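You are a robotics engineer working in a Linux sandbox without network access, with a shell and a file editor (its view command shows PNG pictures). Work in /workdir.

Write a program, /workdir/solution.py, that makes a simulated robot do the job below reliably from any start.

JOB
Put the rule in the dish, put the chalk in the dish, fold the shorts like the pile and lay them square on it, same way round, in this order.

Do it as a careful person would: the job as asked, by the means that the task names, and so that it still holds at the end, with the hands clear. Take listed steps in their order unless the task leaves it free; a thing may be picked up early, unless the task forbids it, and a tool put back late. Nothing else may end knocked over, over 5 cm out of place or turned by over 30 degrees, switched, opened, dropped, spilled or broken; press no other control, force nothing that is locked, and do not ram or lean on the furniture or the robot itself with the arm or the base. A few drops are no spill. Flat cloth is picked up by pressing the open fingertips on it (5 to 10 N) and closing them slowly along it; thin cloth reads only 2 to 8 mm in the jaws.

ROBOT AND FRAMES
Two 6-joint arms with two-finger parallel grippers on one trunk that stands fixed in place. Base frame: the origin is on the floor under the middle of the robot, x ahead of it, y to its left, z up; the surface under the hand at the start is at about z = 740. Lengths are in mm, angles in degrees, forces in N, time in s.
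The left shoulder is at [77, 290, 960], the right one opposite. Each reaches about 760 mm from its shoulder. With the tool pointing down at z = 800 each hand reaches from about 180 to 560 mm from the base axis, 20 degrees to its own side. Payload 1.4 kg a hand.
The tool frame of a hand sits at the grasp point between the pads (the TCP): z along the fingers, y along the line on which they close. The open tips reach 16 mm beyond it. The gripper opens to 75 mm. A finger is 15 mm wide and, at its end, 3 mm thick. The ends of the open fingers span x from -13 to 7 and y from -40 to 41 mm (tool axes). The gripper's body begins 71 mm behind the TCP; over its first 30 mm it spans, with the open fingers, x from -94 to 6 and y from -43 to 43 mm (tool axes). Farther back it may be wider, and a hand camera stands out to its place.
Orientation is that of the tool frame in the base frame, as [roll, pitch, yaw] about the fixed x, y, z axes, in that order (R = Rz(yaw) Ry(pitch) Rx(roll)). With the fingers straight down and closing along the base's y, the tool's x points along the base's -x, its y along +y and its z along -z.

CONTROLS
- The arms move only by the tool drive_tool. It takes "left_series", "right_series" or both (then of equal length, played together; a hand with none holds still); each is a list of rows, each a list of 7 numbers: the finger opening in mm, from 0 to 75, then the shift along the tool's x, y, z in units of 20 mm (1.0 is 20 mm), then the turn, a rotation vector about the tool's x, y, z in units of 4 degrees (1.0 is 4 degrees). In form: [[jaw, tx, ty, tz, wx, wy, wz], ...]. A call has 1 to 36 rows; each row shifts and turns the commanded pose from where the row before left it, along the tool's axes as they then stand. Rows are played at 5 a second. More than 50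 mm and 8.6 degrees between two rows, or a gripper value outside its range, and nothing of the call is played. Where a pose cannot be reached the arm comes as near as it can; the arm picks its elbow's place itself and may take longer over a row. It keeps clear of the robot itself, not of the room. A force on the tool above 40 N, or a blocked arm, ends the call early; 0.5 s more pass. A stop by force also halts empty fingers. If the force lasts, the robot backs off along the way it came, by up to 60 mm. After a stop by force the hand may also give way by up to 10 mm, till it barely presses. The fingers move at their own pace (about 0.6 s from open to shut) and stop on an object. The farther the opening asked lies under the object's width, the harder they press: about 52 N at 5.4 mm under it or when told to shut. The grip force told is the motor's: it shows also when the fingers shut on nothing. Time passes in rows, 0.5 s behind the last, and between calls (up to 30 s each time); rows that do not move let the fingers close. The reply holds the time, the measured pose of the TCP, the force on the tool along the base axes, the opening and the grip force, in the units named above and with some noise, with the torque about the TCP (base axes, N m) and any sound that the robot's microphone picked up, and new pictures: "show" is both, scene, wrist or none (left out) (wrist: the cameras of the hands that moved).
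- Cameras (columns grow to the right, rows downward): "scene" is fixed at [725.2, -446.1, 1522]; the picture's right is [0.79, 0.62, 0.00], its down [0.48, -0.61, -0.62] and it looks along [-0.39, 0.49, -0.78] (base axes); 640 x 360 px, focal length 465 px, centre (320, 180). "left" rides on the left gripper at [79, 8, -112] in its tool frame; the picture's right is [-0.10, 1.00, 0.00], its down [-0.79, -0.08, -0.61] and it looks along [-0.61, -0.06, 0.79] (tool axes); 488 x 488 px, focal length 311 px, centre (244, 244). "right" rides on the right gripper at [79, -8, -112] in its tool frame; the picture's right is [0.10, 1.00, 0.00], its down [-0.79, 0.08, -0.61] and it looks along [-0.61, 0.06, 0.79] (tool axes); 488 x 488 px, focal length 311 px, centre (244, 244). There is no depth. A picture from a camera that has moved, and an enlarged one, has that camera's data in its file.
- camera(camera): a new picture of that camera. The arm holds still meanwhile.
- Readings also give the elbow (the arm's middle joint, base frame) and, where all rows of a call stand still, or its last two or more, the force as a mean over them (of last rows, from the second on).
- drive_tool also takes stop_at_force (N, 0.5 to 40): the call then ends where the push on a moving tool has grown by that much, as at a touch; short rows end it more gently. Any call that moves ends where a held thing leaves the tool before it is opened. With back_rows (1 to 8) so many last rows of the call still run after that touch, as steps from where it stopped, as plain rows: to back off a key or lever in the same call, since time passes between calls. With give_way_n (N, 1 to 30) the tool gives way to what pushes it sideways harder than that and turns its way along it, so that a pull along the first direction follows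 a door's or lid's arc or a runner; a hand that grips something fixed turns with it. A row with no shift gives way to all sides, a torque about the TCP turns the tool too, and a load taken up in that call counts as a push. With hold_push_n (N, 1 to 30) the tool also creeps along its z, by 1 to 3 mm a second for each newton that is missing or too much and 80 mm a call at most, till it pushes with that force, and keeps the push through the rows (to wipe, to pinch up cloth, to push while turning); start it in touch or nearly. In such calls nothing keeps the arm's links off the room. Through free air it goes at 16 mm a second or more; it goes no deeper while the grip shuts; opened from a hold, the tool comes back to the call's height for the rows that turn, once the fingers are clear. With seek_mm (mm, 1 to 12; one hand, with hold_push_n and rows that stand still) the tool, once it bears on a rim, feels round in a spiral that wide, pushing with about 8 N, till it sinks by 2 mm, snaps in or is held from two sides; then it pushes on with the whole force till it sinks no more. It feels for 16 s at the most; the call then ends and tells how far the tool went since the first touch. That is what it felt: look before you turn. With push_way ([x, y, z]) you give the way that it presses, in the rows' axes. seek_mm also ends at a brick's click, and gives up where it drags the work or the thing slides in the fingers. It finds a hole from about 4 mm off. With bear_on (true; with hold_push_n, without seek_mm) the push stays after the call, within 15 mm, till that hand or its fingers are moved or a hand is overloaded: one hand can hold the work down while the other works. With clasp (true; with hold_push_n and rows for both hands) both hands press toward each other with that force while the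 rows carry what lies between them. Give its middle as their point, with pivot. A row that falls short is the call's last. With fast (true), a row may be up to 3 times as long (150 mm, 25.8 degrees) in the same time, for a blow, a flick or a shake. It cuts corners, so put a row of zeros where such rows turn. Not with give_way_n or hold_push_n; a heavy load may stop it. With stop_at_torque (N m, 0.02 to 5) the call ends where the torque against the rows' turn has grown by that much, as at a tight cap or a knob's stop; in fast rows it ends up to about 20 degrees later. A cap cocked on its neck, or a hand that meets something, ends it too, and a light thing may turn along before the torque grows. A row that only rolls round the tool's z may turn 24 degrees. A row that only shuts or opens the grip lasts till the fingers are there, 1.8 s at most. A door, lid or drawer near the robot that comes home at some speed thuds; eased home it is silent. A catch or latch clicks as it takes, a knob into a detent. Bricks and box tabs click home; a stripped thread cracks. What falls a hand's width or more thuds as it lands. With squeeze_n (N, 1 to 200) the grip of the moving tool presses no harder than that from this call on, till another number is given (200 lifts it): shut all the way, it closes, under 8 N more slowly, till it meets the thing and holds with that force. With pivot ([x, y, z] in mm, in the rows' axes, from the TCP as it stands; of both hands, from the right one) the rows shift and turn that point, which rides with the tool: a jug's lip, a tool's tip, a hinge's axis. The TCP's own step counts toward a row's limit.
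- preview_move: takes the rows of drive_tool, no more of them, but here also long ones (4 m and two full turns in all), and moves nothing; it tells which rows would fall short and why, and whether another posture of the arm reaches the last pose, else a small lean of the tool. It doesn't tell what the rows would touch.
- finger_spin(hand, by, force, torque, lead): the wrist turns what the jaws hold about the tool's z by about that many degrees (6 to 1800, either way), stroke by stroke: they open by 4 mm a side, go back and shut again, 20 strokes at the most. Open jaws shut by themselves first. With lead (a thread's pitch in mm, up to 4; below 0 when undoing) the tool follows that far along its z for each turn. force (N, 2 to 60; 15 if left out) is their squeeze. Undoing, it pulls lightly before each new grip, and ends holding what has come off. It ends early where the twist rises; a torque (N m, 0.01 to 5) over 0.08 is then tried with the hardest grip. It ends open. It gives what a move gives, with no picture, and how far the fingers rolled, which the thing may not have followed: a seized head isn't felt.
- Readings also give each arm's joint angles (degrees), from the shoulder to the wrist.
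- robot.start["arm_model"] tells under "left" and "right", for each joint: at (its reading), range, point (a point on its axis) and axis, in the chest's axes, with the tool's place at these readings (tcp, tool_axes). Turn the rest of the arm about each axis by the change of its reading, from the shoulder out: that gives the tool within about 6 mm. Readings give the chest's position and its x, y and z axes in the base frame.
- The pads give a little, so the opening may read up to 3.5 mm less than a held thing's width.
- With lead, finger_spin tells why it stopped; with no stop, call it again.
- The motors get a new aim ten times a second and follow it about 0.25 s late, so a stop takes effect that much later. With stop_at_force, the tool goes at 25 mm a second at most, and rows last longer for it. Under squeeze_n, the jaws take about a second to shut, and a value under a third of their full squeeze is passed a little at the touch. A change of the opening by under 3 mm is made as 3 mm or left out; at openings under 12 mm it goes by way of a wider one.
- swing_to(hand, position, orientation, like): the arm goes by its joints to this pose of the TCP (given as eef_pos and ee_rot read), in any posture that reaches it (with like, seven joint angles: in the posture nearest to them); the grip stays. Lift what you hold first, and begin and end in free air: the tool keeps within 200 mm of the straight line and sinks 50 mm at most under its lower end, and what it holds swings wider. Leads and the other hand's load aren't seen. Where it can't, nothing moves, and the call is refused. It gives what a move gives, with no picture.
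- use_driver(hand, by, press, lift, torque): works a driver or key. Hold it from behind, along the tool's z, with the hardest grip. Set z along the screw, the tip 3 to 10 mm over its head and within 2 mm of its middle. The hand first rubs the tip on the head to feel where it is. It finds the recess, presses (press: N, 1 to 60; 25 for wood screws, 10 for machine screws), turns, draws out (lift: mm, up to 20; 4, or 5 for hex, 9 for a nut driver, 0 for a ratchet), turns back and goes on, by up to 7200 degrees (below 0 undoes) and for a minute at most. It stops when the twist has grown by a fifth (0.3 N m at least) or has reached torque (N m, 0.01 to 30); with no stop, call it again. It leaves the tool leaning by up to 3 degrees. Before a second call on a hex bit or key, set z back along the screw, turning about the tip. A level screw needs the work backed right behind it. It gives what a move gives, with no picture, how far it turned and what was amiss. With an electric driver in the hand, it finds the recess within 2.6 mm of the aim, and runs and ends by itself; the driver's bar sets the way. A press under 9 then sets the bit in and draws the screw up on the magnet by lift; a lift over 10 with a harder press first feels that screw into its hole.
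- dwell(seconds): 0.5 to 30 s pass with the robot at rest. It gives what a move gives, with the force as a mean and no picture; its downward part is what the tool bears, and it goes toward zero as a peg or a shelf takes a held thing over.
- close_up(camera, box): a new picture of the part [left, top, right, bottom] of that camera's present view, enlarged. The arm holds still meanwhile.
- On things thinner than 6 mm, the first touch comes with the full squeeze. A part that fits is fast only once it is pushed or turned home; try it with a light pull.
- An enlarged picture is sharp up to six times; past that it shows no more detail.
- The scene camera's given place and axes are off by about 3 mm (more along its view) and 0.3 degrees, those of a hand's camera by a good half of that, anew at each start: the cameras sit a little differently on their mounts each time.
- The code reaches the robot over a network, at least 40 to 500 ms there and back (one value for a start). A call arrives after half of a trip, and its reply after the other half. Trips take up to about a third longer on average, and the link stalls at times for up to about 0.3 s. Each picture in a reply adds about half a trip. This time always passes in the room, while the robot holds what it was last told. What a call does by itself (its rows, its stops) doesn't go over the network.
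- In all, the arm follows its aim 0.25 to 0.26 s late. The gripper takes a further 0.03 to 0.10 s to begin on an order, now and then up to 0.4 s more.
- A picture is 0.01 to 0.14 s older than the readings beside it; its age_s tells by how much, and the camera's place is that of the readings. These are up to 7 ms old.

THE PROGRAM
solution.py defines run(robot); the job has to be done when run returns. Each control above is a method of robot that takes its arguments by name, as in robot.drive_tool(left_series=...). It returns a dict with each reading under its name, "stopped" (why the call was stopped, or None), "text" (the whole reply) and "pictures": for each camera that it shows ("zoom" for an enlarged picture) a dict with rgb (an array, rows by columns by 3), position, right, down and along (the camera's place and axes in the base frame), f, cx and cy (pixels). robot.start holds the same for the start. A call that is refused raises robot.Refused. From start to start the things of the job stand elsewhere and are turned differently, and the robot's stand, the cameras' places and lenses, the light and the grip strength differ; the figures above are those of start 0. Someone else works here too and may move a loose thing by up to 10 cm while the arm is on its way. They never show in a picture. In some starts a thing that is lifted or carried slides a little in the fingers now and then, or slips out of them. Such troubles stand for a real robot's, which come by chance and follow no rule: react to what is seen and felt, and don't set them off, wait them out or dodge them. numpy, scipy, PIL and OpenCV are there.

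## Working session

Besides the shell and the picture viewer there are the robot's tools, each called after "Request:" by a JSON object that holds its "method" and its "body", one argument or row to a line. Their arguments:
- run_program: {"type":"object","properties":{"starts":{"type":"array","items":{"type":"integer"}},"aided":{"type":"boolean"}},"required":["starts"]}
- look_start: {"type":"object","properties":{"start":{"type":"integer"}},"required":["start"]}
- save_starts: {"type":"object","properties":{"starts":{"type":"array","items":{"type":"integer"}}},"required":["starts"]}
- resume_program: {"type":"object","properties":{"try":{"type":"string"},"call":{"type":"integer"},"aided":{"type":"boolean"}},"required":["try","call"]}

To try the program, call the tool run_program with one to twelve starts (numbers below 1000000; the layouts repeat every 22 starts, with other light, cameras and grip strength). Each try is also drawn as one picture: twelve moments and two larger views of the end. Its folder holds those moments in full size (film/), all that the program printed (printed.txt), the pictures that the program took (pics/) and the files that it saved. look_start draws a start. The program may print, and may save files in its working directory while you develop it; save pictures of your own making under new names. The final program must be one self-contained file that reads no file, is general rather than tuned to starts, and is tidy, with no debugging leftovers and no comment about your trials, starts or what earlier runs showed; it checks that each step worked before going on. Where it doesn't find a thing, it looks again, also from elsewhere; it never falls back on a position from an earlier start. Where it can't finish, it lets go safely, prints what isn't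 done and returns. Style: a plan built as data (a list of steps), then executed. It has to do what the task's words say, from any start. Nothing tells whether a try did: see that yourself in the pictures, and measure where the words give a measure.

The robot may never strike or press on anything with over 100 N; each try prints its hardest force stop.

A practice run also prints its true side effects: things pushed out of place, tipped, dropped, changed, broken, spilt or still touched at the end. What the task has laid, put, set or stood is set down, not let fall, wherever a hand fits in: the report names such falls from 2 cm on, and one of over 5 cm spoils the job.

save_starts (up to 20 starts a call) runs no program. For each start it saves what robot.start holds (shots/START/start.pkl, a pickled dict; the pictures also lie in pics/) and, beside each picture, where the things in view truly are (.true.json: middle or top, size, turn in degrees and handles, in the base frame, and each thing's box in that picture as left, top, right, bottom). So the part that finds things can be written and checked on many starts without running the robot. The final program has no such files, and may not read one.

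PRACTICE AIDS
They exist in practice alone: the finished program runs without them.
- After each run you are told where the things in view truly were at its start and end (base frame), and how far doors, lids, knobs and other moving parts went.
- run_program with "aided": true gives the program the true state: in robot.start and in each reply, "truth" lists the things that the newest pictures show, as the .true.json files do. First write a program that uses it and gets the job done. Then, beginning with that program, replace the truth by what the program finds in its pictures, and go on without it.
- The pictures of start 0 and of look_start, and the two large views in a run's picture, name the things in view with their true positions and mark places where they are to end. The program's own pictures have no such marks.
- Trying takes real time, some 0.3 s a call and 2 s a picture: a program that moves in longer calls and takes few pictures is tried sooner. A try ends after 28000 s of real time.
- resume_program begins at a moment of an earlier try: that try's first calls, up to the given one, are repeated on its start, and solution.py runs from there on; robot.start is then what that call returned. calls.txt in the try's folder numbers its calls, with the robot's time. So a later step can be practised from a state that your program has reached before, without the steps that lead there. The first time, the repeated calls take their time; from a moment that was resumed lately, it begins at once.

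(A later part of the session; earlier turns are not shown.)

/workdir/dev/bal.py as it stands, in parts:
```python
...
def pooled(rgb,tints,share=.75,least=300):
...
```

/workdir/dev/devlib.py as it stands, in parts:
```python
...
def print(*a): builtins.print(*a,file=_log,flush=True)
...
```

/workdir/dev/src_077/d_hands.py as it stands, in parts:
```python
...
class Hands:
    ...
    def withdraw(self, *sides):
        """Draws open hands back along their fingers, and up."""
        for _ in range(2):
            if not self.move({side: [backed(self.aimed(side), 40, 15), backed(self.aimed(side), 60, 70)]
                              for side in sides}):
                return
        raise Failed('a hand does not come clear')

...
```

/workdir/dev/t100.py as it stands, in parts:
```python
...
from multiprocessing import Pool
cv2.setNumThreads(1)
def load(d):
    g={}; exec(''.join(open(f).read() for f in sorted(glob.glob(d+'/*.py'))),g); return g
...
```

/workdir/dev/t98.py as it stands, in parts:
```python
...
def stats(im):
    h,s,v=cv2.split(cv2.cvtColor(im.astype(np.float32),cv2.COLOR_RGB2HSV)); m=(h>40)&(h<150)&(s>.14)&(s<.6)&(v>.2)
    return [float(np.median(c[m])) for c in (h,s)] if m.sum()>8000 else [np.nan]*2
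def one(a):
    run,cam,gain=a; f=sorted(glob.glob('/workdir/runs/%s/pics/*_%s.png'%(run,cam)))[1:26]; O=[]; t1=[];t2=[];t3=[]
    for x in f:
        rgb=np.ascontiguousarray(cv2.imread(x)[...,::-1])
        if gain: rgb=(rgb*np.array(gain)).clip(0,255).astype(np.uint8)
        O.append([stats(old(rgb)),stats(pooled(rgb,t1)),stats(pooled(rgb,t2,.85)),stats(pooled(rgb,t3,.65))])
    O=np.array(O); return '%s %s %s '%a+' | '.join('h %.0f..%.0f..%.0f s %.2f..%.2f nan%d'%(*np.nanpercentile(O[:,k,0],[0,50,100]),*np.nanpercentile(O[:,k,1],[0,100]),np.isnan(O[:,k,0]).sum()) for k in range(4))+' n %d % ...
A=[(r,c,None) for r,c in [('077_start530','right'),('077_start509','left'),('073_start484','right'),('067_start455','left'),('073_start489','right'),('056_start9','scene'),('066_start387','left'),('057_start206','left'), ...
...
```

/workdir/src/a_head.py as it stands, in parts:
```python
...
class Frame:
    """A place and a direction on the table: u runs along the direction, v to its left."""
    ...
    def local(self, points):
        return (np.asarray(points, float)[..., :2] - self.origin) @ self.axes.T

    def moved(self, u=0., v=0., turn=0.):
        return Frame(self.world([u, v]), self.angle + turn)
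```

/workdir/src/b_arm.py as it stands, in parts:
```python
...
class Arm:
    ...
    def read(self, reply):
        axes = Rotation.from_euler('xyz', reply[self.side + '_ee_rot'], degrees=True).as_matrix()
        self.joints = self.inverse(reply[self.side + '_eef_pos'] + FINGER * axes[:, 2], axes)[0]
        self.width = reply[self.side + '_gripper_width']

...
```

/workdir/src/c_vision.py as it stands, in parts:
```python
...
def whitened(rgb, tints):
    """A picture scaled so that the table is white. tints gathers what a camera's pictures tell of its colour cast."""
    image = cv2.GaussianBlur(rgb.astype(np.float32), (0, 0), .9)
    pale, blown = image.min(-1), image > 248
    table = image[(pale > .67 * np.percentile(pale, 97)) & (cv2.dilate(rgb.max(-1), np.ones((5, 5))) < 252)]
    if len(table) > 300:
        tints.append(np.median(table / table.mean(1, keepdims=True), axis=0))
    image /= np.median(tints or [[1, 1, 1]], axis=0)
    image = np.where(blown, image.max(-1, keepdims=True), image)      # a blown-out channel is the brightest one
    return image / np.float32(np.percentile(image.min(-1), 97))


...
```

```bash
cd /workdir && python3 - <<'E'
p='src/c_vision.py'; s=open(p).read()
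s=s.replace("""    table = image[(pale > .67 * np.percentile(pale, 97)) & (cv2.dilate(rgb.max(-1), np.ones((5, 5))) < 252)]
""","""    sound = pale * (cv2.dilate(rgb.max(-1), np.ones((5, 5))) < 252)
    table = image[sound >= max(np.percentile(sound, 94), .67 * np.percentile(pale, 97))]
""")
open(p,'w').write(s)
s=open('dev/t98.py').read()
s=s.replace("cv2.setNumThreads(1)","cv2.setNumThreads(1)\nG={}; exec(''.join(open(f).read() for f in sorted(glob.glob('/workdir/src/*.py'))),G)")
s=s.replace("stats(pooled(rgb,t1)),stats(pooled(rgb,t2,.85)),stats(pooled(rgb,t3,.65))","stats(G['whitened'](rgb,t1))").replace("range(4)","range(2)")
open('dev/t98.py','w').write(s)
E
python3 dev/t98.py 2>/dev/null; python3 dev/t100.py; python3 - <<'E'
exec(open('/workdir/dev/off.py').read())
R=[]
for n in ('069','075','076','077'):
  for s,(dish,rule,chalk,own,pile) in eval(open('/workdir/dev/j%s.txt'%n).read()).items():
    O=Frame(pile[:2],pile[2]+90).moved(139,158.5).local(np.array(own,float))
    R.append([s,s%22,O[:,0].max(),O[4,1],O[4,1]+abs(O[2,1]-O[3,1])/2,-317-O[:,1].min()])
R=np.array(R); print(len(R),'waist neck edge hem'); print(R[:,2:].mean(0),R[:,2:].std(0),R[:,2:].min(0),R[:,2:].max(0))
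E
```

```text
077_start530 right None h 41..47..61 s 0.30..0.42 nan0 | h 79..84..86 s 0.25..0.30 nan0 n 21 0 0/24
077_start509 left None h 71..74..76 s 0.22..0.33 nan4 | h 72..74..75 s 0.22..0.34 nan4 n 25 0 0/25
073_start484 right None h 57..72..74 s 0.30..0.34 nan0 | h 73..74..74 s 0.30..0.33 nan0 n 11 0 0/11
067_start455 left None h 54..74..81 s 0.17..0.27 nan3 | h 81..82..90 s 0.18..0.27 nan4 n 25 0 0/25
073_start489 right None h 77..79..79 s 0.31..0.35 nan0 | h 77..79..80 s 0.31..0.36 nan0 n 11 0 0/11
056_start9 scene None h 87..87..92 s 0.27..0.27 nan9 | h 87..87..90 s 0.27..0.29 nan9 n 12 0 0/12
066_start387 left None h 70..77..78 s 0.18..0.33 nan2 | h 76..77..78 s 0.18..0.33 nan2 n 25 0 0/25
057_start206 left None h 76..79..82 s 0.25..0.33 nan3 | h 81..83..86 s 0.22..0.31 nan3 n 25 0 0/25
076_start512 right None h 66..67..78 s 0.27..0.37 nan0 | h 78..80..89 s 0.25..0.32 nan0 n 24 0 0/25
076_start514 right None h 59..71..73 s 0.27..0.33 nan0 | h 71..74..75 s 0.26..0.31 nan0 n 25 0 0/25
069_start404 left None h 82..85..86 s 0.20..0.28 nan3 | h 85..85..86 s 0.20..0.28 nan3 n 25 0 0/25
075_start500 left None h 88..89..97 s 0.18..0.27 nan2 | h 88..89..91 s 0.18..0.27 nan2 n 25 0 0/25
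075_start501 right None h 80..83..84 s 0.29..0.33 nan0 | h 79..83..85 s 0.29..0.33 nan0 n 25 0 0/25
075_start501 scene None h 75..75..78 s 0.34..0.36 nan7 | h 75..75..77 s 0.34..0.35 nan7 n 12 0 0/12
075_start501 right [1.6, 1.2, 0.95] h 41..41..47 s 0.36..0.49 nan5 | h 78..80..82 s 0.31..0.35 nan0 n 14 0 0/25
075_start501 right [0.95, 1.2, 1.6] h 99..132..147 s 0.14..0.20 nan4 | h 82..88..91 s 0.27..0.32 nan0 n 15 0 0/25
075_start501 right [1.15, 1.5, 1.15] h 95..102..120 s 0.23..0.47 nan0 | h 80..84..86 s 0.29..0.33 nan0 n 20 0 0/25
075_start501 right [1.5, 1.15, 1.5] h 41..44..56 s 0.24..0.28 nan16 | h 80..84..86 s 0.29..0.32 nan0 n 20 0 0/25
075_start501 right [1.5, 1.5, 1.5] h 78..81..83 s 0.31..0.35 nan0 | h 80..84..91 s 0.27..0.33 nan0 n 23 0 0/25
075_start501 right [0.6, 0.5, 0.4] h 80..83..84 s 0.30..0.33 nan0 | h 79..83..84 s 0.30..0.33 nan0 n 25 0 0/25
3099
cloth [0.789 0.954 0.985 0.997 1.    1.002 1.029]
    0.79 ('067_start455/pics/014_left.png', (43372, 33806))
    0.83 ('067_start455/pics/290_left.png', (396, 0))
    0.87 ('067_start455/pics/019_left.png', (30361, 26304))
    0.89 ('057_start206/pics/014_left.png', (67934, 60398))
    0.9 ('069_start404/pics/014_left.png', (51311, 46138))
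    0.92 ('069_start404/pics/238_left.png', (10545, 9511))
rim [0.714 0.936 0.976 0.994 1.    1.007 1.04 ]
    0.71 ('069_start404/pics/087_left.png', (8, 0))
    0.82 ('067_start455/pics/022_left.png', (334, 271))
    0.84 ('067_start455/pics/014_left.png', (108, 87))
    0.87 ('075_start505/pics/141_left.png', (130, 111))
    0.89 ('075_start496/pics/076_left.png', (126, 110))
    0.89 ('057_start206/pics/014_left.png', (163, 143))
bare [0.857 0.96  0.979 0.998 1.    1.005 1.06 ]
    0.86 ('067_start455/pics/006_left.png', (95644, 81663))
    0.88 ('075_start498/pics/049_left.png', (42900, 37520))
    0.89 ('075_start498/pics/116_left.png', (45361, 40250))
    0.91 ('075_start498/pics/139_left.png', (48884, 44100))
    0.92 ('075_start505/pics/006_left.png', (105994, 97262))
    0.94 ('067_start455/pics/011_left.png', (109946, 103678))
RULE both 689 old only ['075_start499/pics/236_scene.png', '076_start510/pics/245_scene.png', '076_start513/pics/023_left.png', '077_start529/pics/111_left.png', '077_start530/pics/162_left.png', '066_start387/pics/003_left.png'] new only 4 shift [0.  0.5 5.8]
CHALK both 519 old only [] new only 7 shift [0.  0.3 1. ]
DISH both 769 old only ['076_start515/pics/219_scene.png', '076_start516/pics/222_scene.png', '076_start516/pics/234_scene.png', '077_start524/pics/271_scene.png', '066_start387/pics/225_scene.png', '066_start387/pics/229_scene.png', '066_start387/pics/241_scene.png'] new only 2 shift [0.  0.5 2.2]
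46 waist neck edge hem
[ 0.8 -8.5 -2.3 -4.6] [ 5.3  8.1  9.2 10.7] [ -8.8 -25.5 -17.2 -23.7] [13.6 10.9 21.3 15.3]
```

```bash
cd /workdir && cat src/*.py > solution.py && python3 -m py_compile solution.py && diff <(cat dev/src_077/*.py) solution.py; awk 'length>120' solution.py; md5sum solution.py; rm -rf dev/src_078; cp -r src dev/src_078
```

```text
157c157
<         self.side, self.error = side, np.zeros(18)
---
>         self.side, self.error, self.tints = side, np.zeros(18), []
320c320
<         self.error = np.zeros(6)
---
>         self.error, self.tints = np.zeros(6), []
325a326,338
> def whitened(rgb, tints):
>     """A picture scaled so that the table is white. tints gathers what a camera's pictures tell of its colour cast."""
>     image = cv2.GaussianBlur(rgb.astype(np.float32), (0, 0), .9)
>     pale, blown = image.min(-1), image > 248
>     sound = pale * (cv2.dilate(rgb.max(-1), np.ones((5, 5))) < 252)
>     table = image[sound >= max(np.percentile(sound, 94), .67 * np.percentile(pale, 97))]
>     if len(table) > 300:
>         tints.append(np.median(table / table.mean(1, keepdims=True), axis=0))
>     image /= np.median(tints or [[1, 1, 1]], axis=0)
>     image = np.where(blown, image.max(-1, keepdims=True), image)      # a blown-out channel is the brightest one
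>     return image / np.float32(np.percentile(image.min(-1), 97))
> 
> 
338,343c351,352
<         image = cv2.GaussianBlur(picture['rgb'].astype(np.float32), (0, 0), .9)
<         pale = image.min(-1)
<         white = np.median(image[pale >= np.percentile(pale, 94)], axis=0)
<         if white.min() < .66 * white.max():      # more than a colour cast: no table is in view
<             white = np.full(3, 210, np.float32)
<         self.hue, self.saturation, self.value = cv2.split(cv2.cvtColor(image / white, cv2.COLOR_RGB2HSV))
---
>         image = whitened(picture['rgb'], holder.tints)
>         self.hue, self.saturation, self.value = cv2.split(cv2.cvtColor(image, cv2.COLOR_RGB2HSV))
345c354
<         robot = np.zeros(pale.shape, np.uint8)
---
>         robot = np.zeros(self.cloth.shape, np.uint8)
b015051e92265714e8a925a34f4c07b6  solution.py
```

Request:
{"method": "run_program", "body": {
  "starts": [530,455,531,532,533,534,535,536,537,538,539,540]
}}

```text
start 530: the program ran to its end; ended at 429 s after 221 calls; force stops 0; side effects: none; picture: runs/079_start530/film.png
truly, at the start (base frame, mm): rule middle [495.0, 193.0, 751.0], turned -60.0 degrees; crew dish top [293.0, 205.0, 744.0], turned -95.0 degrees; chalk middle [626.0, 181.0, 751.0], turned 99.0 degrees; work shorts middle [468.0, -260.0, 743.0], its own corners (two of the hem, then the upper outer ends) [[259.0, 77.0, 746.0], [203.0, -555.0, 746.0], [691.0, -479.0, 747.0], [725.0, -87.0, 751.0]], the middle of its top edge [709.0, -281.0, 742.0], 100% lying open; dish middle [293.0, 205.0, 754.0], turned -95.0 degrees
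truly, at the end (base frame, mm): rule middle [291.0, 182.0, 755.0], turned -5.0 degrees; crew dish top [293.0, 205.0, 744.0], turned -95.0 degrees; chalk middle [295.0, 225.0, 755.0], turned -3.0 degrees; work shorts middle [459.0, -734.0, 782.0], its own corners (two of the hem, then the upper outer ends) [[546.0, -867.0, 773.0], [554.0, -903.0, 771.0], [611.0, -781.0, 776.0], [605.0, -786.0, 799.0]], the middle of its top edge [599.0, -597.0, 793.0], 30% lying open; dish middle [293.0, 205.0, 754.0], turned -95.0 degrees; folded shorts middle [474.0, -754.0, 764.0], turned -83.0 degrees; folded shorts middle [456.0, -753.0, 748.0], turned -86.0 degrees
The job is done.

start 455: the program ran to its end; ended at 425 s after 228 calls; force stops 0; side effects: none; picture: runs/079_start455/film.png
truly, at the start (base frame, mm): rule middle [545.0, 255.0, 751.0], turned 124.0 degrees; crew dish top [301.0, 183.0, 744.0], turned -90.0 degrees; chalk middle [520.0, 63.0, 751.0], turned -24.0 degrees; work shorts middle [468.0, -260.0, 743.0], its own corners (two of the hem, then the upper outer ends) [[259.0, 77.0, 746.0], [203.0, -555.0, 746.0], [691.0, -479.0, 747.0], [725.0, -87.0, 751.0]], the middle of its top edge [709.0, -281.0, 742.0], 100% lying open; dish middle [301.0, 183.0, 754.0], turned -90.0 degrees
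truly, at the end (base frame, mm): rule middle [300.0, 161.0, 755.0], turned 179.0 degrees; crew dish top [301.0, 183.0, 744.0], turned -90.0 degrees; chalk middle [304.0, 206.0, 755.0], turned -1.0 degrees; work shorts middle [420.0, -777.0, 782.0], its own corners (two of the hem, then the upper outer ends) [[493.0, -927.0, 773.0], [501.0, -952.0, 775.0], [573.0, -830.0, 775.0], [558.0, -838.0, 798.0]], the middle of its top edge [566.0, -646.0, 791.0], 31% lying open; dish middle [301.0, 183.0, 754.0], turned -90.0 degrees; folded shorts middle [430.0, -796.0, 764.0], turned -89.0 degrees; folded shorts middle [410.0, -799.0, 748.0], turned -91.0 degrees
The job is done.

start 531: the program ran to its end; ended at 407 s after 222 calls; force stops 0; side effects: none; picture: runs/079_start531/film.png
truly, at the start (base frame, mm): rule middle [464.0, 37.0, 751.0], turned 146.0 degrees; crew dish top [281.0, 158.0, 744.0], turned -112.0 degrees; chalk middle [546.0, 201.0, 751.0], turned -170.0 degrees; work shorts middle [418.0, -310.0, 743.0], its own corners (two of the hem, then the upper outer ends) [[209.0, 27.0, 746.0], [153.0, -605.0, 746.0], [641.0, -528.0, 747.0], [675.0, -137.0, 751.0]], the middle of its top edge [659.0, -331.0, 742.0], 100% lying open; dish middle [281.0, 158.0, 754.0], turned -112.0 degrees
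truly, at the end (base frame, mm): rule middle [274.0, 136.0, 755.0], turned 157.0 degrees; crew dish top [281.0, 158.0, 744.0], turned -112.0 degrees; chalk middle [293.0, 181.0, 755.0], turned 158.0 degrees; work shorts middle [400.0, -789.0, 782.0], its own corners (two of the hem, then the upper outer ends) [[486.0, -920.0, 773.0], [506.0, -950.0, 764.0], [550.0, -843.0, 776.0], [545.0, -839.0, 796.0]], the middle of its top edge [537.0, -649.0, 784.0], 30% lying open; dish middle [281.0, 158.0, 754.0], turned -112.0 degrees; folded shorts middle [414.0, -811.0, 764.0], turned -84.0 degrees; folded shorts middle [396.0, -811.0, 748.0], turned -87.0 degrees
The job is done.

start 532: the program ran to its end; ended at 522 s after 248 calls; force stops 0; side effects: none; picture: runs/079_start532/film.png
truly, at the start (base frame, mm): rule middle [508.0, 259.0, 751.0], turned -159.0 degrees; crew dish top [315.0, 178.0, 744.0], turned -119.0 degrees; chalk middle [603.0, 122.0, 751.0], turned -26.0 degrees; work shorts middle [468.0, -260.0, 743.0], its own corners (two of the hem, then the upper outer ends) [[259.0, 77.0, 746.0], [203.0, -555.0, 746.0], [691.0, -479.0, 747.0], [725.0, -87.0, 751.0]], the middle of its top edge [709.0, -281.0, 742.0], 100% lying open; dish middle [315.0, 178.0, 754.0], turned -119.0 degrees
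truly, at the end (base frame, mm): rule middle [305.0, 157.0, 755.0], turned 151.0 degrees; crew dish top [315.0, 178.0, 744.0], turned -119.0 degrees; chalk middle [328.0, 199.0, 755.0], turned -29.0 degrees; work shorts middle [420.0, -775.0, 782.0], its own corners (two of the hem, then the upper outer ends) [[482.0, -920.0, 773.0], [483.0, -954.0, 767.0], [564.0, -846.0, 776.0], [556.0, -847.0, 796.0]], the middle of its top edge [582.0, -658.0, 789.0], 31% lying open; dish middle [315.0, 178.0, 754.0], turned -119.0 degrees; folded shorts middle [429.0, -788.0, 764.0], turned -95.0 degrees; folded shorts middle [410.0, -781.0, 748.0], turned -98.0 degrees
The job is done.

start 533: the program ran to its end; ended at 299 s after 138 calls; force stops 0; side effects: none; picture: runs/079_start533/film.png
truly, at the start (base frame, mm): rule middle [437.0, 162.0, 751.0], turned -77.0 degrees; crew dish top [287.0, 146.0, 744.0], turned -92.0 degrees; chalk middle [559.0, 124.0, 751.0], turned 128.0 degrees; work shorts middle [468.0, -310.0, 743.0], its own corners (two of the hem, then the upper outer ends) [[259.0, 27.0, 746.0], [203.0, -605.0, 746.0], [691.0, -529.0, 747.0], [725.0, -137.0, 751.0]], the middle of its top edge [709.0, -331.0, 742.0], 100% lying open; dish middle [287.0, 146.0, 754.0], turned -92.0 degrees
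truly, at the end (base frame, mm): chalk middle [559.0, 126.0, 751.0], turned 128.0 degrees; work shorts middle [468.0, -310.0, 743.0], its own corners (two of the hem, then the upper outer ends) [[259.0, 27.0, 746.0], [203.0, -605.0, 746.0], [691.0, -529.0, 747.0], [725.0, -137.0, 751.0]], the middle of its top edge [709.0, -331.0, 742.0], 100% lying open; folded shorts middle [495.0, -812.0, 764.0], turned -82.0 degrees; folded shorts middle [477.0, -812.0, 748.0], turned -84.0 degrees
Stopped, because the dish is not to be seen. Not done: put the chalk in the dish; make room at the side of the shorts; fold the shorts lengthwise; check that fold; measure the pile; make way for the tow; fold the shorts across; check that fold; lay the shorts on the pile; check the pile; check the dish.

start 534: the program ran to its end; ended at 416 s after 229 calls; force stops 0; side effects: none; picture: runs/079_start534/film.png
truly, at the start (base frame, mm): rule middle [520.0, 220.0, 751.0], turned -138.0 degrees; crew dish top [286.0, 237.0, 744.0], turned -90.0 degrees; chalk middle [699.0, 60.0, 751.0], turned -175.0 degrees; work shorts middle [468.0, -210.0, 743.0], its own corners (two of the hem, then the upper outer ends) [[259.0, 127.0, 746.0], [203.0, -505.0, 746.0], [691.0, -429.0, 747.0], [725.0, -37.0, 751.0]], the middle of its top edge [709.0, -231.0, 742.0], 100% lying open; dish middle [286.0, 237.0, 754.0], turned -90.0 degrees
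truly, at the end (base frame, mm): rule middle [285.0, 215.0, 755.0], turned -179.0 degrees; crew dish top [287.0, 237.0, 744.0], turned -90.0 degrees; chalk middle [291.0, 262.0, 755.0], turned -180.0 degrees; work shorts middle [434.0, -715.0, 782.0], its own corners (two of the hem, then the upper outer ends) [[479.0, -885.0, 774.0], [494.0, -896.0, 787.0], [580.0, -783.0, 775.0], [575.0, -786.0, 796.0]], the middle of its top edge [596.0, -596.0, 789.0], 31% lying open; dish middle [287.0, 237.0, 754.0], turned -90.0 degrees; folded shorts middle [446.0, -730.0, 764.0], turned -95.0 degrees; folded shorts middle [427.0, -723.0, 748.0], turned -98.0 degrees
The job is done.

start 535: the program ran to its end; ended at 442 s after 245 calls; force stops 0; side effects: none; picture: runs/079_start535/film.png
truly, at the start (base frame, mm): rule middle [422.0, 62.0, 751.0], turned -83.0 degrees; crew dish top [242.0, 111.0, 744.0], turned -93.0 degrees; chalk middle [566.0, 84.0, 751.0], turned 22.0 degrees; work shorts middle [418.0, -310.0, 743.0], its own corners (two of the hem, then the upper outer ends) [[209.0, 27.0, 746.0], [153.0, -605.0, 746.0], [641.0, -529.0, 747.0], [675.0, -137.0, 751.0]], the middle of its top edge [659.0, -331.0, 742.0], 100% lying open; dish middle [242.0, 111.0, 754.0], turned -93.0 degrees
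truly, at the end (base frame, mm): rule middle [255.0, 88.0, 755.0], turned -3.0 degrees; crew dish top [242.0, 111.0, 744.0], turned -93.0 degrees; chalk middle [271.0, 137.0, 755.0], turned -2.0 degrees; work shorts middle [438.0, -799.0, 782.0], its own corners (two of the hem, then the upper outer ends) [[508.0, -956.0, 773.0], [523.0, -970.0, 787.0], [591.0, -845.0, 775.0], [585.0, -855.0, 798.0]], the middle of its top edge [583.0, -662.0, 792.0], 30% lying open; dish middle [242.0, 111.0, 754.0], turned -93.0 degrees; folded shorts middle [457.0, -823.0, 764.0], turned -87.0 degrees; folded shorts middle [438.0, -825.0, 748.0], turned -90.0 degrees
The job is done.

start 536: the program ran to its end; ended at 373 s after 223 calls; force stops 0; side effects: none; picture: runs/079_start536/film.png
truly, at the start (base frame, mm): rule middle [501.0, 187.0, 751.0], turned -96.0 degrees; crew dish top [354.0, 227.0, 744.0], turned -69.0 degrees; chalk middle [657.0, 239.0, 751.0], turned 46.0 degrees; work shorts middle [518.0, -210.0, 743.0], its own corners (two of the hem, then the upper outer ends) [[309.0, 127.0, 746.0], [253.0, -505.0, 746.0], [741.0, -429.0, 747.0], [775.0, -37.0, 751.0]], the middle of its top edge [759.0, -231.0, 742.0], 100% lying open; dish middle [354.0, 227.0, 754.0], turned -69.0 degrees
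truly, at the end (base frame, mm): rule middle [363.0, 207.0, 755.0], turned 20.0 degrees; crew dish top [354.0, 227.0, 744.0], turned -69.0 degrees; chalk middle [343.0, 249.0, 755.0], turned 22.0 degrees; work shorts middle [442.0, -739.0, 781.0], its own corners (two of the hem, then the upper outer ends) [[514.0, -883.0, 773.0], [529.0, -916.0, 766.0], [599.0, -794.0, 776.0], [589.0, -777.0, 790.0]], the middle of its top edge [582.0, -597.0, 778.0], 32% lying open; dish middle [354.0, 227.0, 754.0], turned -69.0 degrees; folded shorts middle [456.0, -749.0, 764.0], turned -89.0 degrees; folded shorts middle [437.0, -752.0, 748.0], turned -91.0 degrees
The job is done.

start 537: the program ran to its end; ended at 383 s after 236 calls; force stops 0; side effects: none; picture: runs/079_start537/film.png
truly, at the start (base frame, mm): rule middle [462.0, 168.0, 751.0], turned -143.0 degrees; crew dish top [298.0, 225.0, 744.0], turned -97.0 degrees; chalk middle [536.0, 282.0, 751.0], turned 98.0 degrees; work shorts middle [468.0, -210.0, 743.0], its own corners (two of the hem, then the upper outer ends) [[259.0, 127.0, 746.0], [203.0, -505.0, 746.0], [691.0, -429.0, 747.0], [725.0, -37.0, 751.0]], the middle of its top edge [709.0, -231.0, 742.0], 100% lying open; dish middle [298.0, 225.0, 754.0], turned -97.0 degrees
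truly, at the end (base frame, mm): rule middle [295.0, 203.0, 755.0], turned 174.0 degrees; crew dish top [298.0, 225.0, 744.0], turned -97.0 degrees; chalk middle [297.0, 248.0, 755.0], turned 172.0 degrees; work shorts middle [493.0, -728.0, 782.0], its own corners (two of the hem, then the upper outer ends) [[578.0, -876.0, 768.0], [592.0, -894.0, 768.0], [649.0, -756.0, 774.0], [637.0, -772.0, 801.0]], the middle of its top edge [623.0, -580.0, 793.0], 30% lying open; dish middle [298.0, 225.0, 754.0], turned -97.0 degrees; folded shorts middle [497.0, -740.0, 764.0], turned -84.0 degrees; folded shorts middle [479.0, -740.0, 748.0], turned -86.0 degrees
The job is done.

start 538: the program ran to its end; ended at 382 s after 237 calls; force stops 0; side effects: none; picture: runs/079_start538/film.png
truly, at the start (base frame, mm): rule middle [484.0, 188.0, 751.0], turned -86.0 degrees; crew dish top [304.0, 177.0, 744.0], turned -68.0 degrees; chalk middle [659.0, 54.0, 751.0], turned -69.0 degrees; work shorts middle [468.0, -260.0, 743.0], its own corners (two of the hem, then the upper outer ends) [[259.0, 77.0, 746.0], [203.0, -555.0, 746.0], [691.0, -479.0, 747.0], [725.0, -87.0, 751.0]], the middle of its top edge [709.0, -281.0, 742.0], 100% lying open; dish middle [304.0, 177.0, 754.0], turned -68.0 degrees
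truly, at the end (base frame, mm): rule middle [315.0, 158.0, 755.0], turned 22.0 degrees; crew dish top [304.0, 177.0, 744.0], turned -68.0 degrees; chalk middle [297.0, 199.0, 755.0], turned 22.0 degrees; work shorts middle [504.0, -753.0, 782.0], its own corners (two of the hem, then the upper outer ends) [[601.0, -885.0, 773.0], [623.0, -910.0, 770.0], [656.0, -785.0, 774.0], [650.0, -798.0, 794.0]], the middle of its top edge [627.0, -606.0, 790.0], 30% lying open; dish middle [304.0, 177.0, 754.0], turned -68.0 degrees; folded shorts middle [522.0, -780.0, 764.0], turned -82.0 degrees; folded shorts middle [504.0, -779.0, 748.0], turned -85.0 degrees
The job is done.

start 539: the program ran to its end; ended at 414 s after 226 calls; force stops 0; side effects: none; picture: runs/079_start539/film.png
truly, at the start (base frame, mm): rule middle [431.0, 55.0, 751.0], turned -59.0 degrees; crew dish top [268.0, 128.0, 744.0], turned -81.0 degrees; chalk middle [546.0, 156.0, 751.0], turned 177.0 degrees; work shorts middle [418.0, -310.0, 743.0], its own corners (two of the hem, then the upper outer ends) [[209.0, 27.0, 746.0], [153.0, -605.0, 746.0], [641.0, -528.0, 747.0], [675.0, -137.0, 751.0]], the middle of its top edge [659.0, -331.0, 742.0], 100% lying open; dish middle [268.0, 128.0, 754.0], turned -81.0 degrees
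truly, at the end (base frame, mm): rule middle [274.0, 106.0, 755.0], turned 8.0 degrees; crew dish top [268.0, 128.0, 744.0], turned -81.0 degrees; chalk middle [270.0, 155.0, 755.0], turned -171.0 degrees; work shorts middle [367.0, -803.0, 781.0], its own corners (two of the hem, then the upper outer ends) [[445.0, -944.0, 773.0], [457.0, -976.0, 768.0], [521.0, -849.0, 775.0], [512.0, -851.0, 795.0]], the middle of its top edge [506.0, -661.0, 790.0], 31% lying open; dish middle [268.0, 128.0, 754.0], turned -81.0 degrees; folded shorts middle [383.0, -818.0, 764.0], turned -83.0 degrees; folded shorts middle [365.0, -818.0, 748.0], turned -86.0 degrees
The job is done.

start 540: the program ran to its end; ended at 429 s after 262 calls; force stops 0; side effects: none; picture: runs/079_start540/film.png
truly, at the start (base frame, mm): rule middle [494.0, 162.0, 751.0], turned -37.0 degrees; chalk middle [501.0, 14.0, 751.0], turned 19.0 degrees; work shorts middle [418.0, -310.0, 743.0], its own corners (two of the hem, then the upper outer ends) [[209.0, 27.0, 746.0], [153.0, -605.0, 746.0], [641.0, -528.0, 747.0], [675.0, -137.0, 751.0]], the middle of its top edge [659.0, -331.0, 742.0], 100% lying open; dish middle [257.0, 96.0, 754.0], turned -90.0 degrees
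truly, at the end (base frame, mm): rule middle [273.0, 71.0, 755.0], turned 0.0 degrees; crew dish top [257.0, 96.0, 744.0], turned -90.0 degrees; chalk middle [276.0, 123.0, 755.0], turned 1.0 degrees; work shorts middle [405.0, -796.0, 781.0], its own corners (two of the hem, then the upper outer ends) [[423.0, -963.0, 773.0], [440.0, -981.0, 773.0], [542.0, -880.0, 775.0], [535.0, -887.0, 798.0]], the middle of its top edge [584.0, -698.0, 790.0], 31% lying open; dish middle [257.0, 96.0, 754.0], turned -90.0 degrees; folded shorts middle [426.0, -817.0, 764.0], turned -108.0 degrees; folded shorts middle [417.0, -802.0, 748.0], turned -110.0 degrees
The job is done.
```

```bash
cd /workdir && ls runs/079_start533/pics | grep png | tr '\n' ' '; python3 - <<'E'
import cv2,glob,numpy as np
f=[x for x in sorted(glob.glob('/workdir/runs/079_start533/pics/*.png')) if int(x.split('/')[-1][:3])>76][:24]
T=[]
for x in f:
    im=cv2.imread(x); im=cv2.resize(im if im.shape[0]==488 else im[:,:360],(320,320),interpolation=cv2.INTER_AREA)
    cv2.putText(im,x.split('/')[-1],(3,14),0,.5,(0,255,255),1); T.append(im)
T+=[T[0]*0]*(-len(T)%5)
cv2.imwrite('/workdir/view/t.png',np.vstack([np.hstack(T[k:k+5]) for k in range(0,len(T),5)]))
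E
sed -n '60,140p' runs/079_start533/calls.txt | tr '\n' ';'
```

```text
000_left.png 000_right.png 000_scene.png 002_scene.png 003_left.png 004_right.png 006_left.png 009_left.png 012_left.png 014_left.png 017_left.png 019_left.png 022_left.png 024_left.png 028_right.png 031_right.png 033_right.png 036_right.png 039_right.png 041_right.png 044_right.png 046_right.png 050_left.png 053_left.png 057_right.png 059_right.png 063_left.png 066_left.png 070_left.png 078_left.png 086_left.png 089_left.png 091_left.png 095_left.png 105_left.png 109_right.png 110_scene.png 111_left.png 115_left.png 119_right.png 120_scene.png 121_left.png 125_left.png 129_right.png 130_scene.png 131_left.png 140_left.png 142_left.png 145_left.png 146_scene.png 148_left.png 149_scene.png 151_left.png 152_scene.png 154_left.png 155_scene.png 157_left.png 158_scene.png 160_left.png 161_scene.png 163_left.png 164_scene.png 166_left.png 167_scene.png 60 132.9 s drive_tool;61 133.3 s camera;62 135.7 s drive_tool;63 138.5 s drive_tool;64 141.2 s drive_tool;65 143.1 s drive_tool;66 145.1 s drive_tool;67 147.5 s drive_tool;68 147.9 s camera;69 149.3 s drive_tool;70 149.8 s camera;71 152.6 s drive_tool;72 153.0 s camera;73 158.5 s drive_tool;74 160.4 s drive_tool;75 160.8 s camera;76 162.8 s drive_tool;77 164.6 s drive_tool;78 165.7 s drive_tool;79 167.6 s drive_tool;80 171.1 s drive_tool;81 173.1 s drive_tool;82 178.5 s drive_tool;83 178.9 s camera;84 184.1 s drive_tool;85 190.7 s drive_tool;86 191.1 s camera;87 191.8 s camera;88 192.5 s camera;89 199.3 s drive_tool;90 204.7 s drive_tool;91 205.1 s camera;92 210.3 s drive_tool;93 216.9 s drive_tool;94 217.3 s camera;95 217.9 s camera;96 218.6 s camera;97 225.4 s drive_tool;98 230.7 s drive_tool;99 231.2 s camera;100 236.5 s drive_tool;101 243.1 s drive_tool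;102 243.5 s camera;103 244.2 s camera;104 244.8 s camera;105 251.6 s drive_tool;106 254.6 s drive_tool;107 257.3 s drive_tool;108 260.0 s drive_tool;109 261.9 s drive_tool;110 263.8 s drive_tool;111 267.6 s drive_tool;112 268.1 s camera;113 270.7 s drive_tool;114 271.1 s camera;115 273.5 s drive_tool;116 273.9 s camera;117 274.6 s camera;118 276.6 s drive_tool;119 277.0 s camera;120 277.6 s camera;121 280.5 s drive_tool;122 280.9 s camera;123 281.6 s camera;124 283.6 s drive_tool;125 284.1 s camera;126 284.7 s camera;127 287.9 s drive_tool;128 288.4 s camera;129 289.1 s camera;130 291.3 s drive_tool;131 291.7 s camera;132 292.4 s camera;133 294.8 s drive_tool;134 295.2 s camera;135 295.8 s camera;136 297.5 s drive_tool;137 297.9 s camera;138 298.6 s camera;
```

View /workdir/view/t.png

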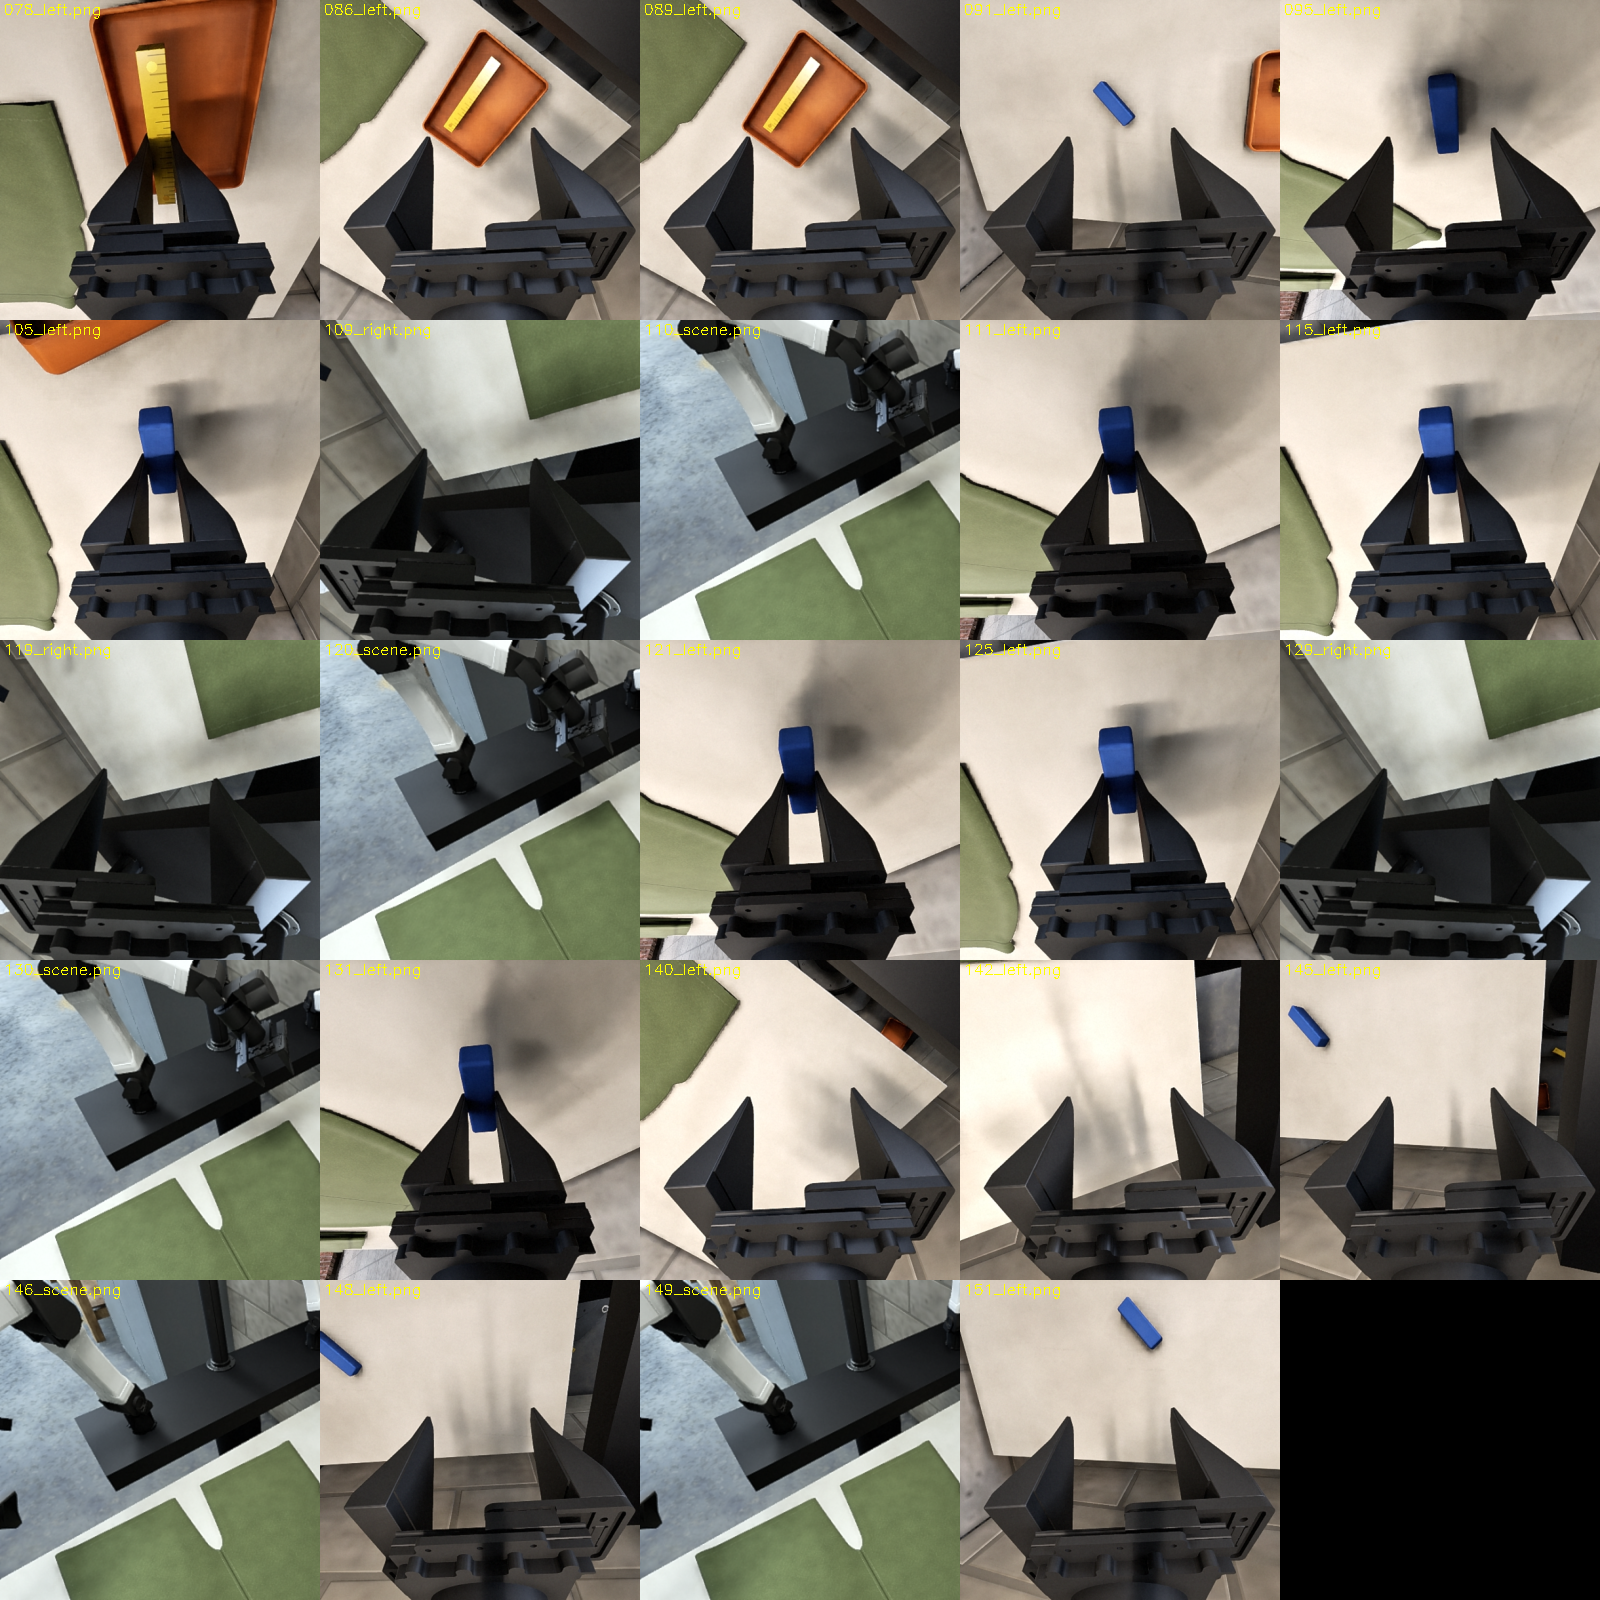

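View /workdir/runs/079_start533/film.png

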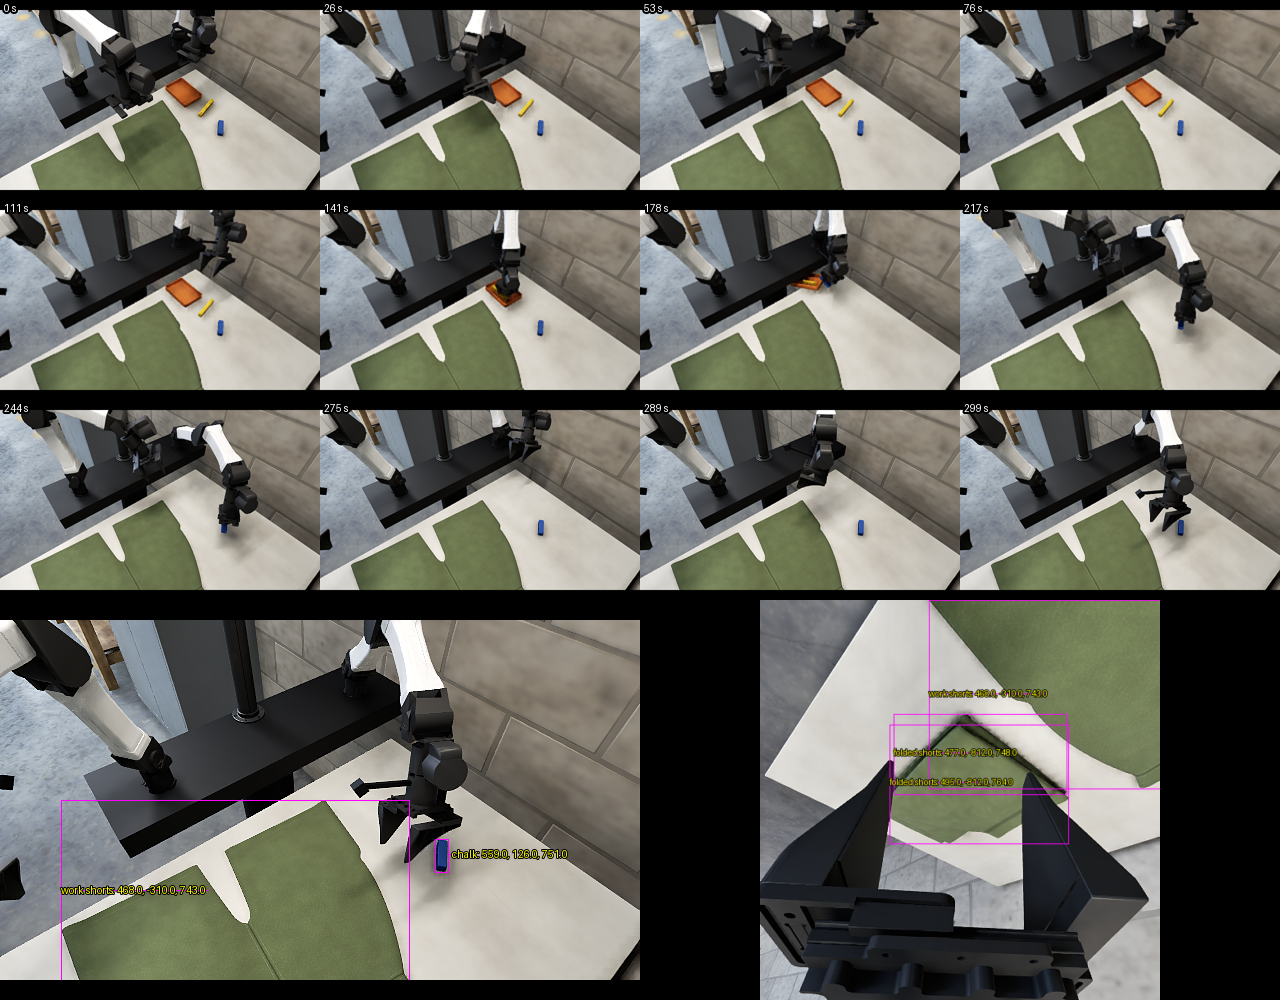

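```bash
cd /workdir && ls runs/077_start530/pics | grep png | tr '\n' ' '; echo; ls runs/079_start533/film runs/077_start530/film; cat runs/079_start533/pics/105_left.json; echo; cat runs/079_start533/pics/078_left.json; echo; python3 - <<'E'
import cv2,glob,numpy as np
a=cv2.imread('/workdir/runs/079_start533/pics/105_left.png'); b=cv2.imread(glob.glob('/workdir/runs/079_start533/film/06_*')[0]); print(b.shape)
b=cv2.resize(b[40:240,250:470],(536,488),interpolation=cv2.INTER_CUBIC)
f=[x for x in sorted(glob.glob('/workdir/runs/077_start530/pics/*_left.png')) if 90<int(x.split('/')[-1][:3])<135]; print(f)
T=[]
for x in f[:5]:
    im=cv2.imread(x); cv2.putText(im,x.split('/')[-1],(3,14),0,.5,(0,255,255),1); T.append(im)
top=np.hstack([a,b,T[0][:,:440]]); 
cv2.imwrite('/workdir/view/t.png',np.vstack([top,np.hstack(T[1:4])]))
E
```

```text
000_left.png 000_right.png 000_scene.png 002_scene.png 003_left.png 004_right.png 006_left.png 009_left.png 012_left.png 014_left.png 017_left.png 019_left.png 022_left.png 024_left.png 028_right.png 031_right.png 033_right.png 036_right.png 038_right.png 041_right.png 044_right.png 046_right.png 050_left.png 053_left.png 057_right.png 059_right.png 063_left.png 066_left.png 070_left.png 077_left.png 088_left.png 090_left.png 092_left.png 093_scene.png 095_left.png 096_scene.png 098_left.png 099_scene.png 103_left.png 106_left.png 113_left.png 117_right.png 118_scene.png 119_left.png 123_left.png 127_right.png 128_scene.png 129_left.png 133_left.png 137_right.png 138_scene.png 139_left.png 148_left.png 150_left.png 154_left.png 162_left.png 168_left.png 172_left.png 174_left.png 177_right.png 179_right.png 183_left.png 192_right.png 201_left.png 202_right.png 203_scene.png 216_right.png 218_right.png 221_left.png 223_left.png 227_right.png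 229_right.png 231_right.png 233_right.png 
runs/077_start530/film:
00_0s.png
01_24s.png
02_52s.png
03_78s.png
04_109s.png
05_141s.png
06_165s.png
07_209s.png
08_248s.png
09_295s.png
10_371s.png
11_438s.png

runs/079_start533/film:
00_0s.png
01_26s.png
02_53s.png
03_76s.png
04_111s.png
05_141s.png
06_178s.png
07_217s.png
08_244s.png
09_275s.png
10_289s.png
11_299s.png
{"position": [209.1, 190.8, 931.0], "right": [0.2308, 0.9707, 0.067], "down": [0.7741, -0.225, 0.5918], "along": [0.5895, -0.0847, -0.8033], "f": 310.6, "cx": 244.0, "cy": 244.0, "age_s": 0.044}
{"position": [213.7, 143.7, 927.4], "right": [0.2405, 0.9688, 0.0604], "down": [0.7944, -0.2323, 0.5612], "along": [0.5577, -0.087, -0.8255], "f": 310.6, "cx": 244.0, "cy": 244.0, "age_s": 0.031}
(400, 640, 3)
['/workdir/runs/077_start530/pics/092_left.png', '/workdir/runs/077_start530/pics/095_left.png', '/workdir/runs/077_start530/pics/098_left.png', '/workdir/runs/077_start530/pics/103_left.png', '/workdir/runs/077_start530/pics/106_left.png', '/workdir/runs/077_start530/pics/113_left.png', '/workdir/runs/077_start530/pics/119_left.png', '/workdir/runs/077_start530/pics/123_left.png', '/workdir/runs/077_start530/pics/129_left.png', '/workdir/runs/077_start530/pics/133_left.png']
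```

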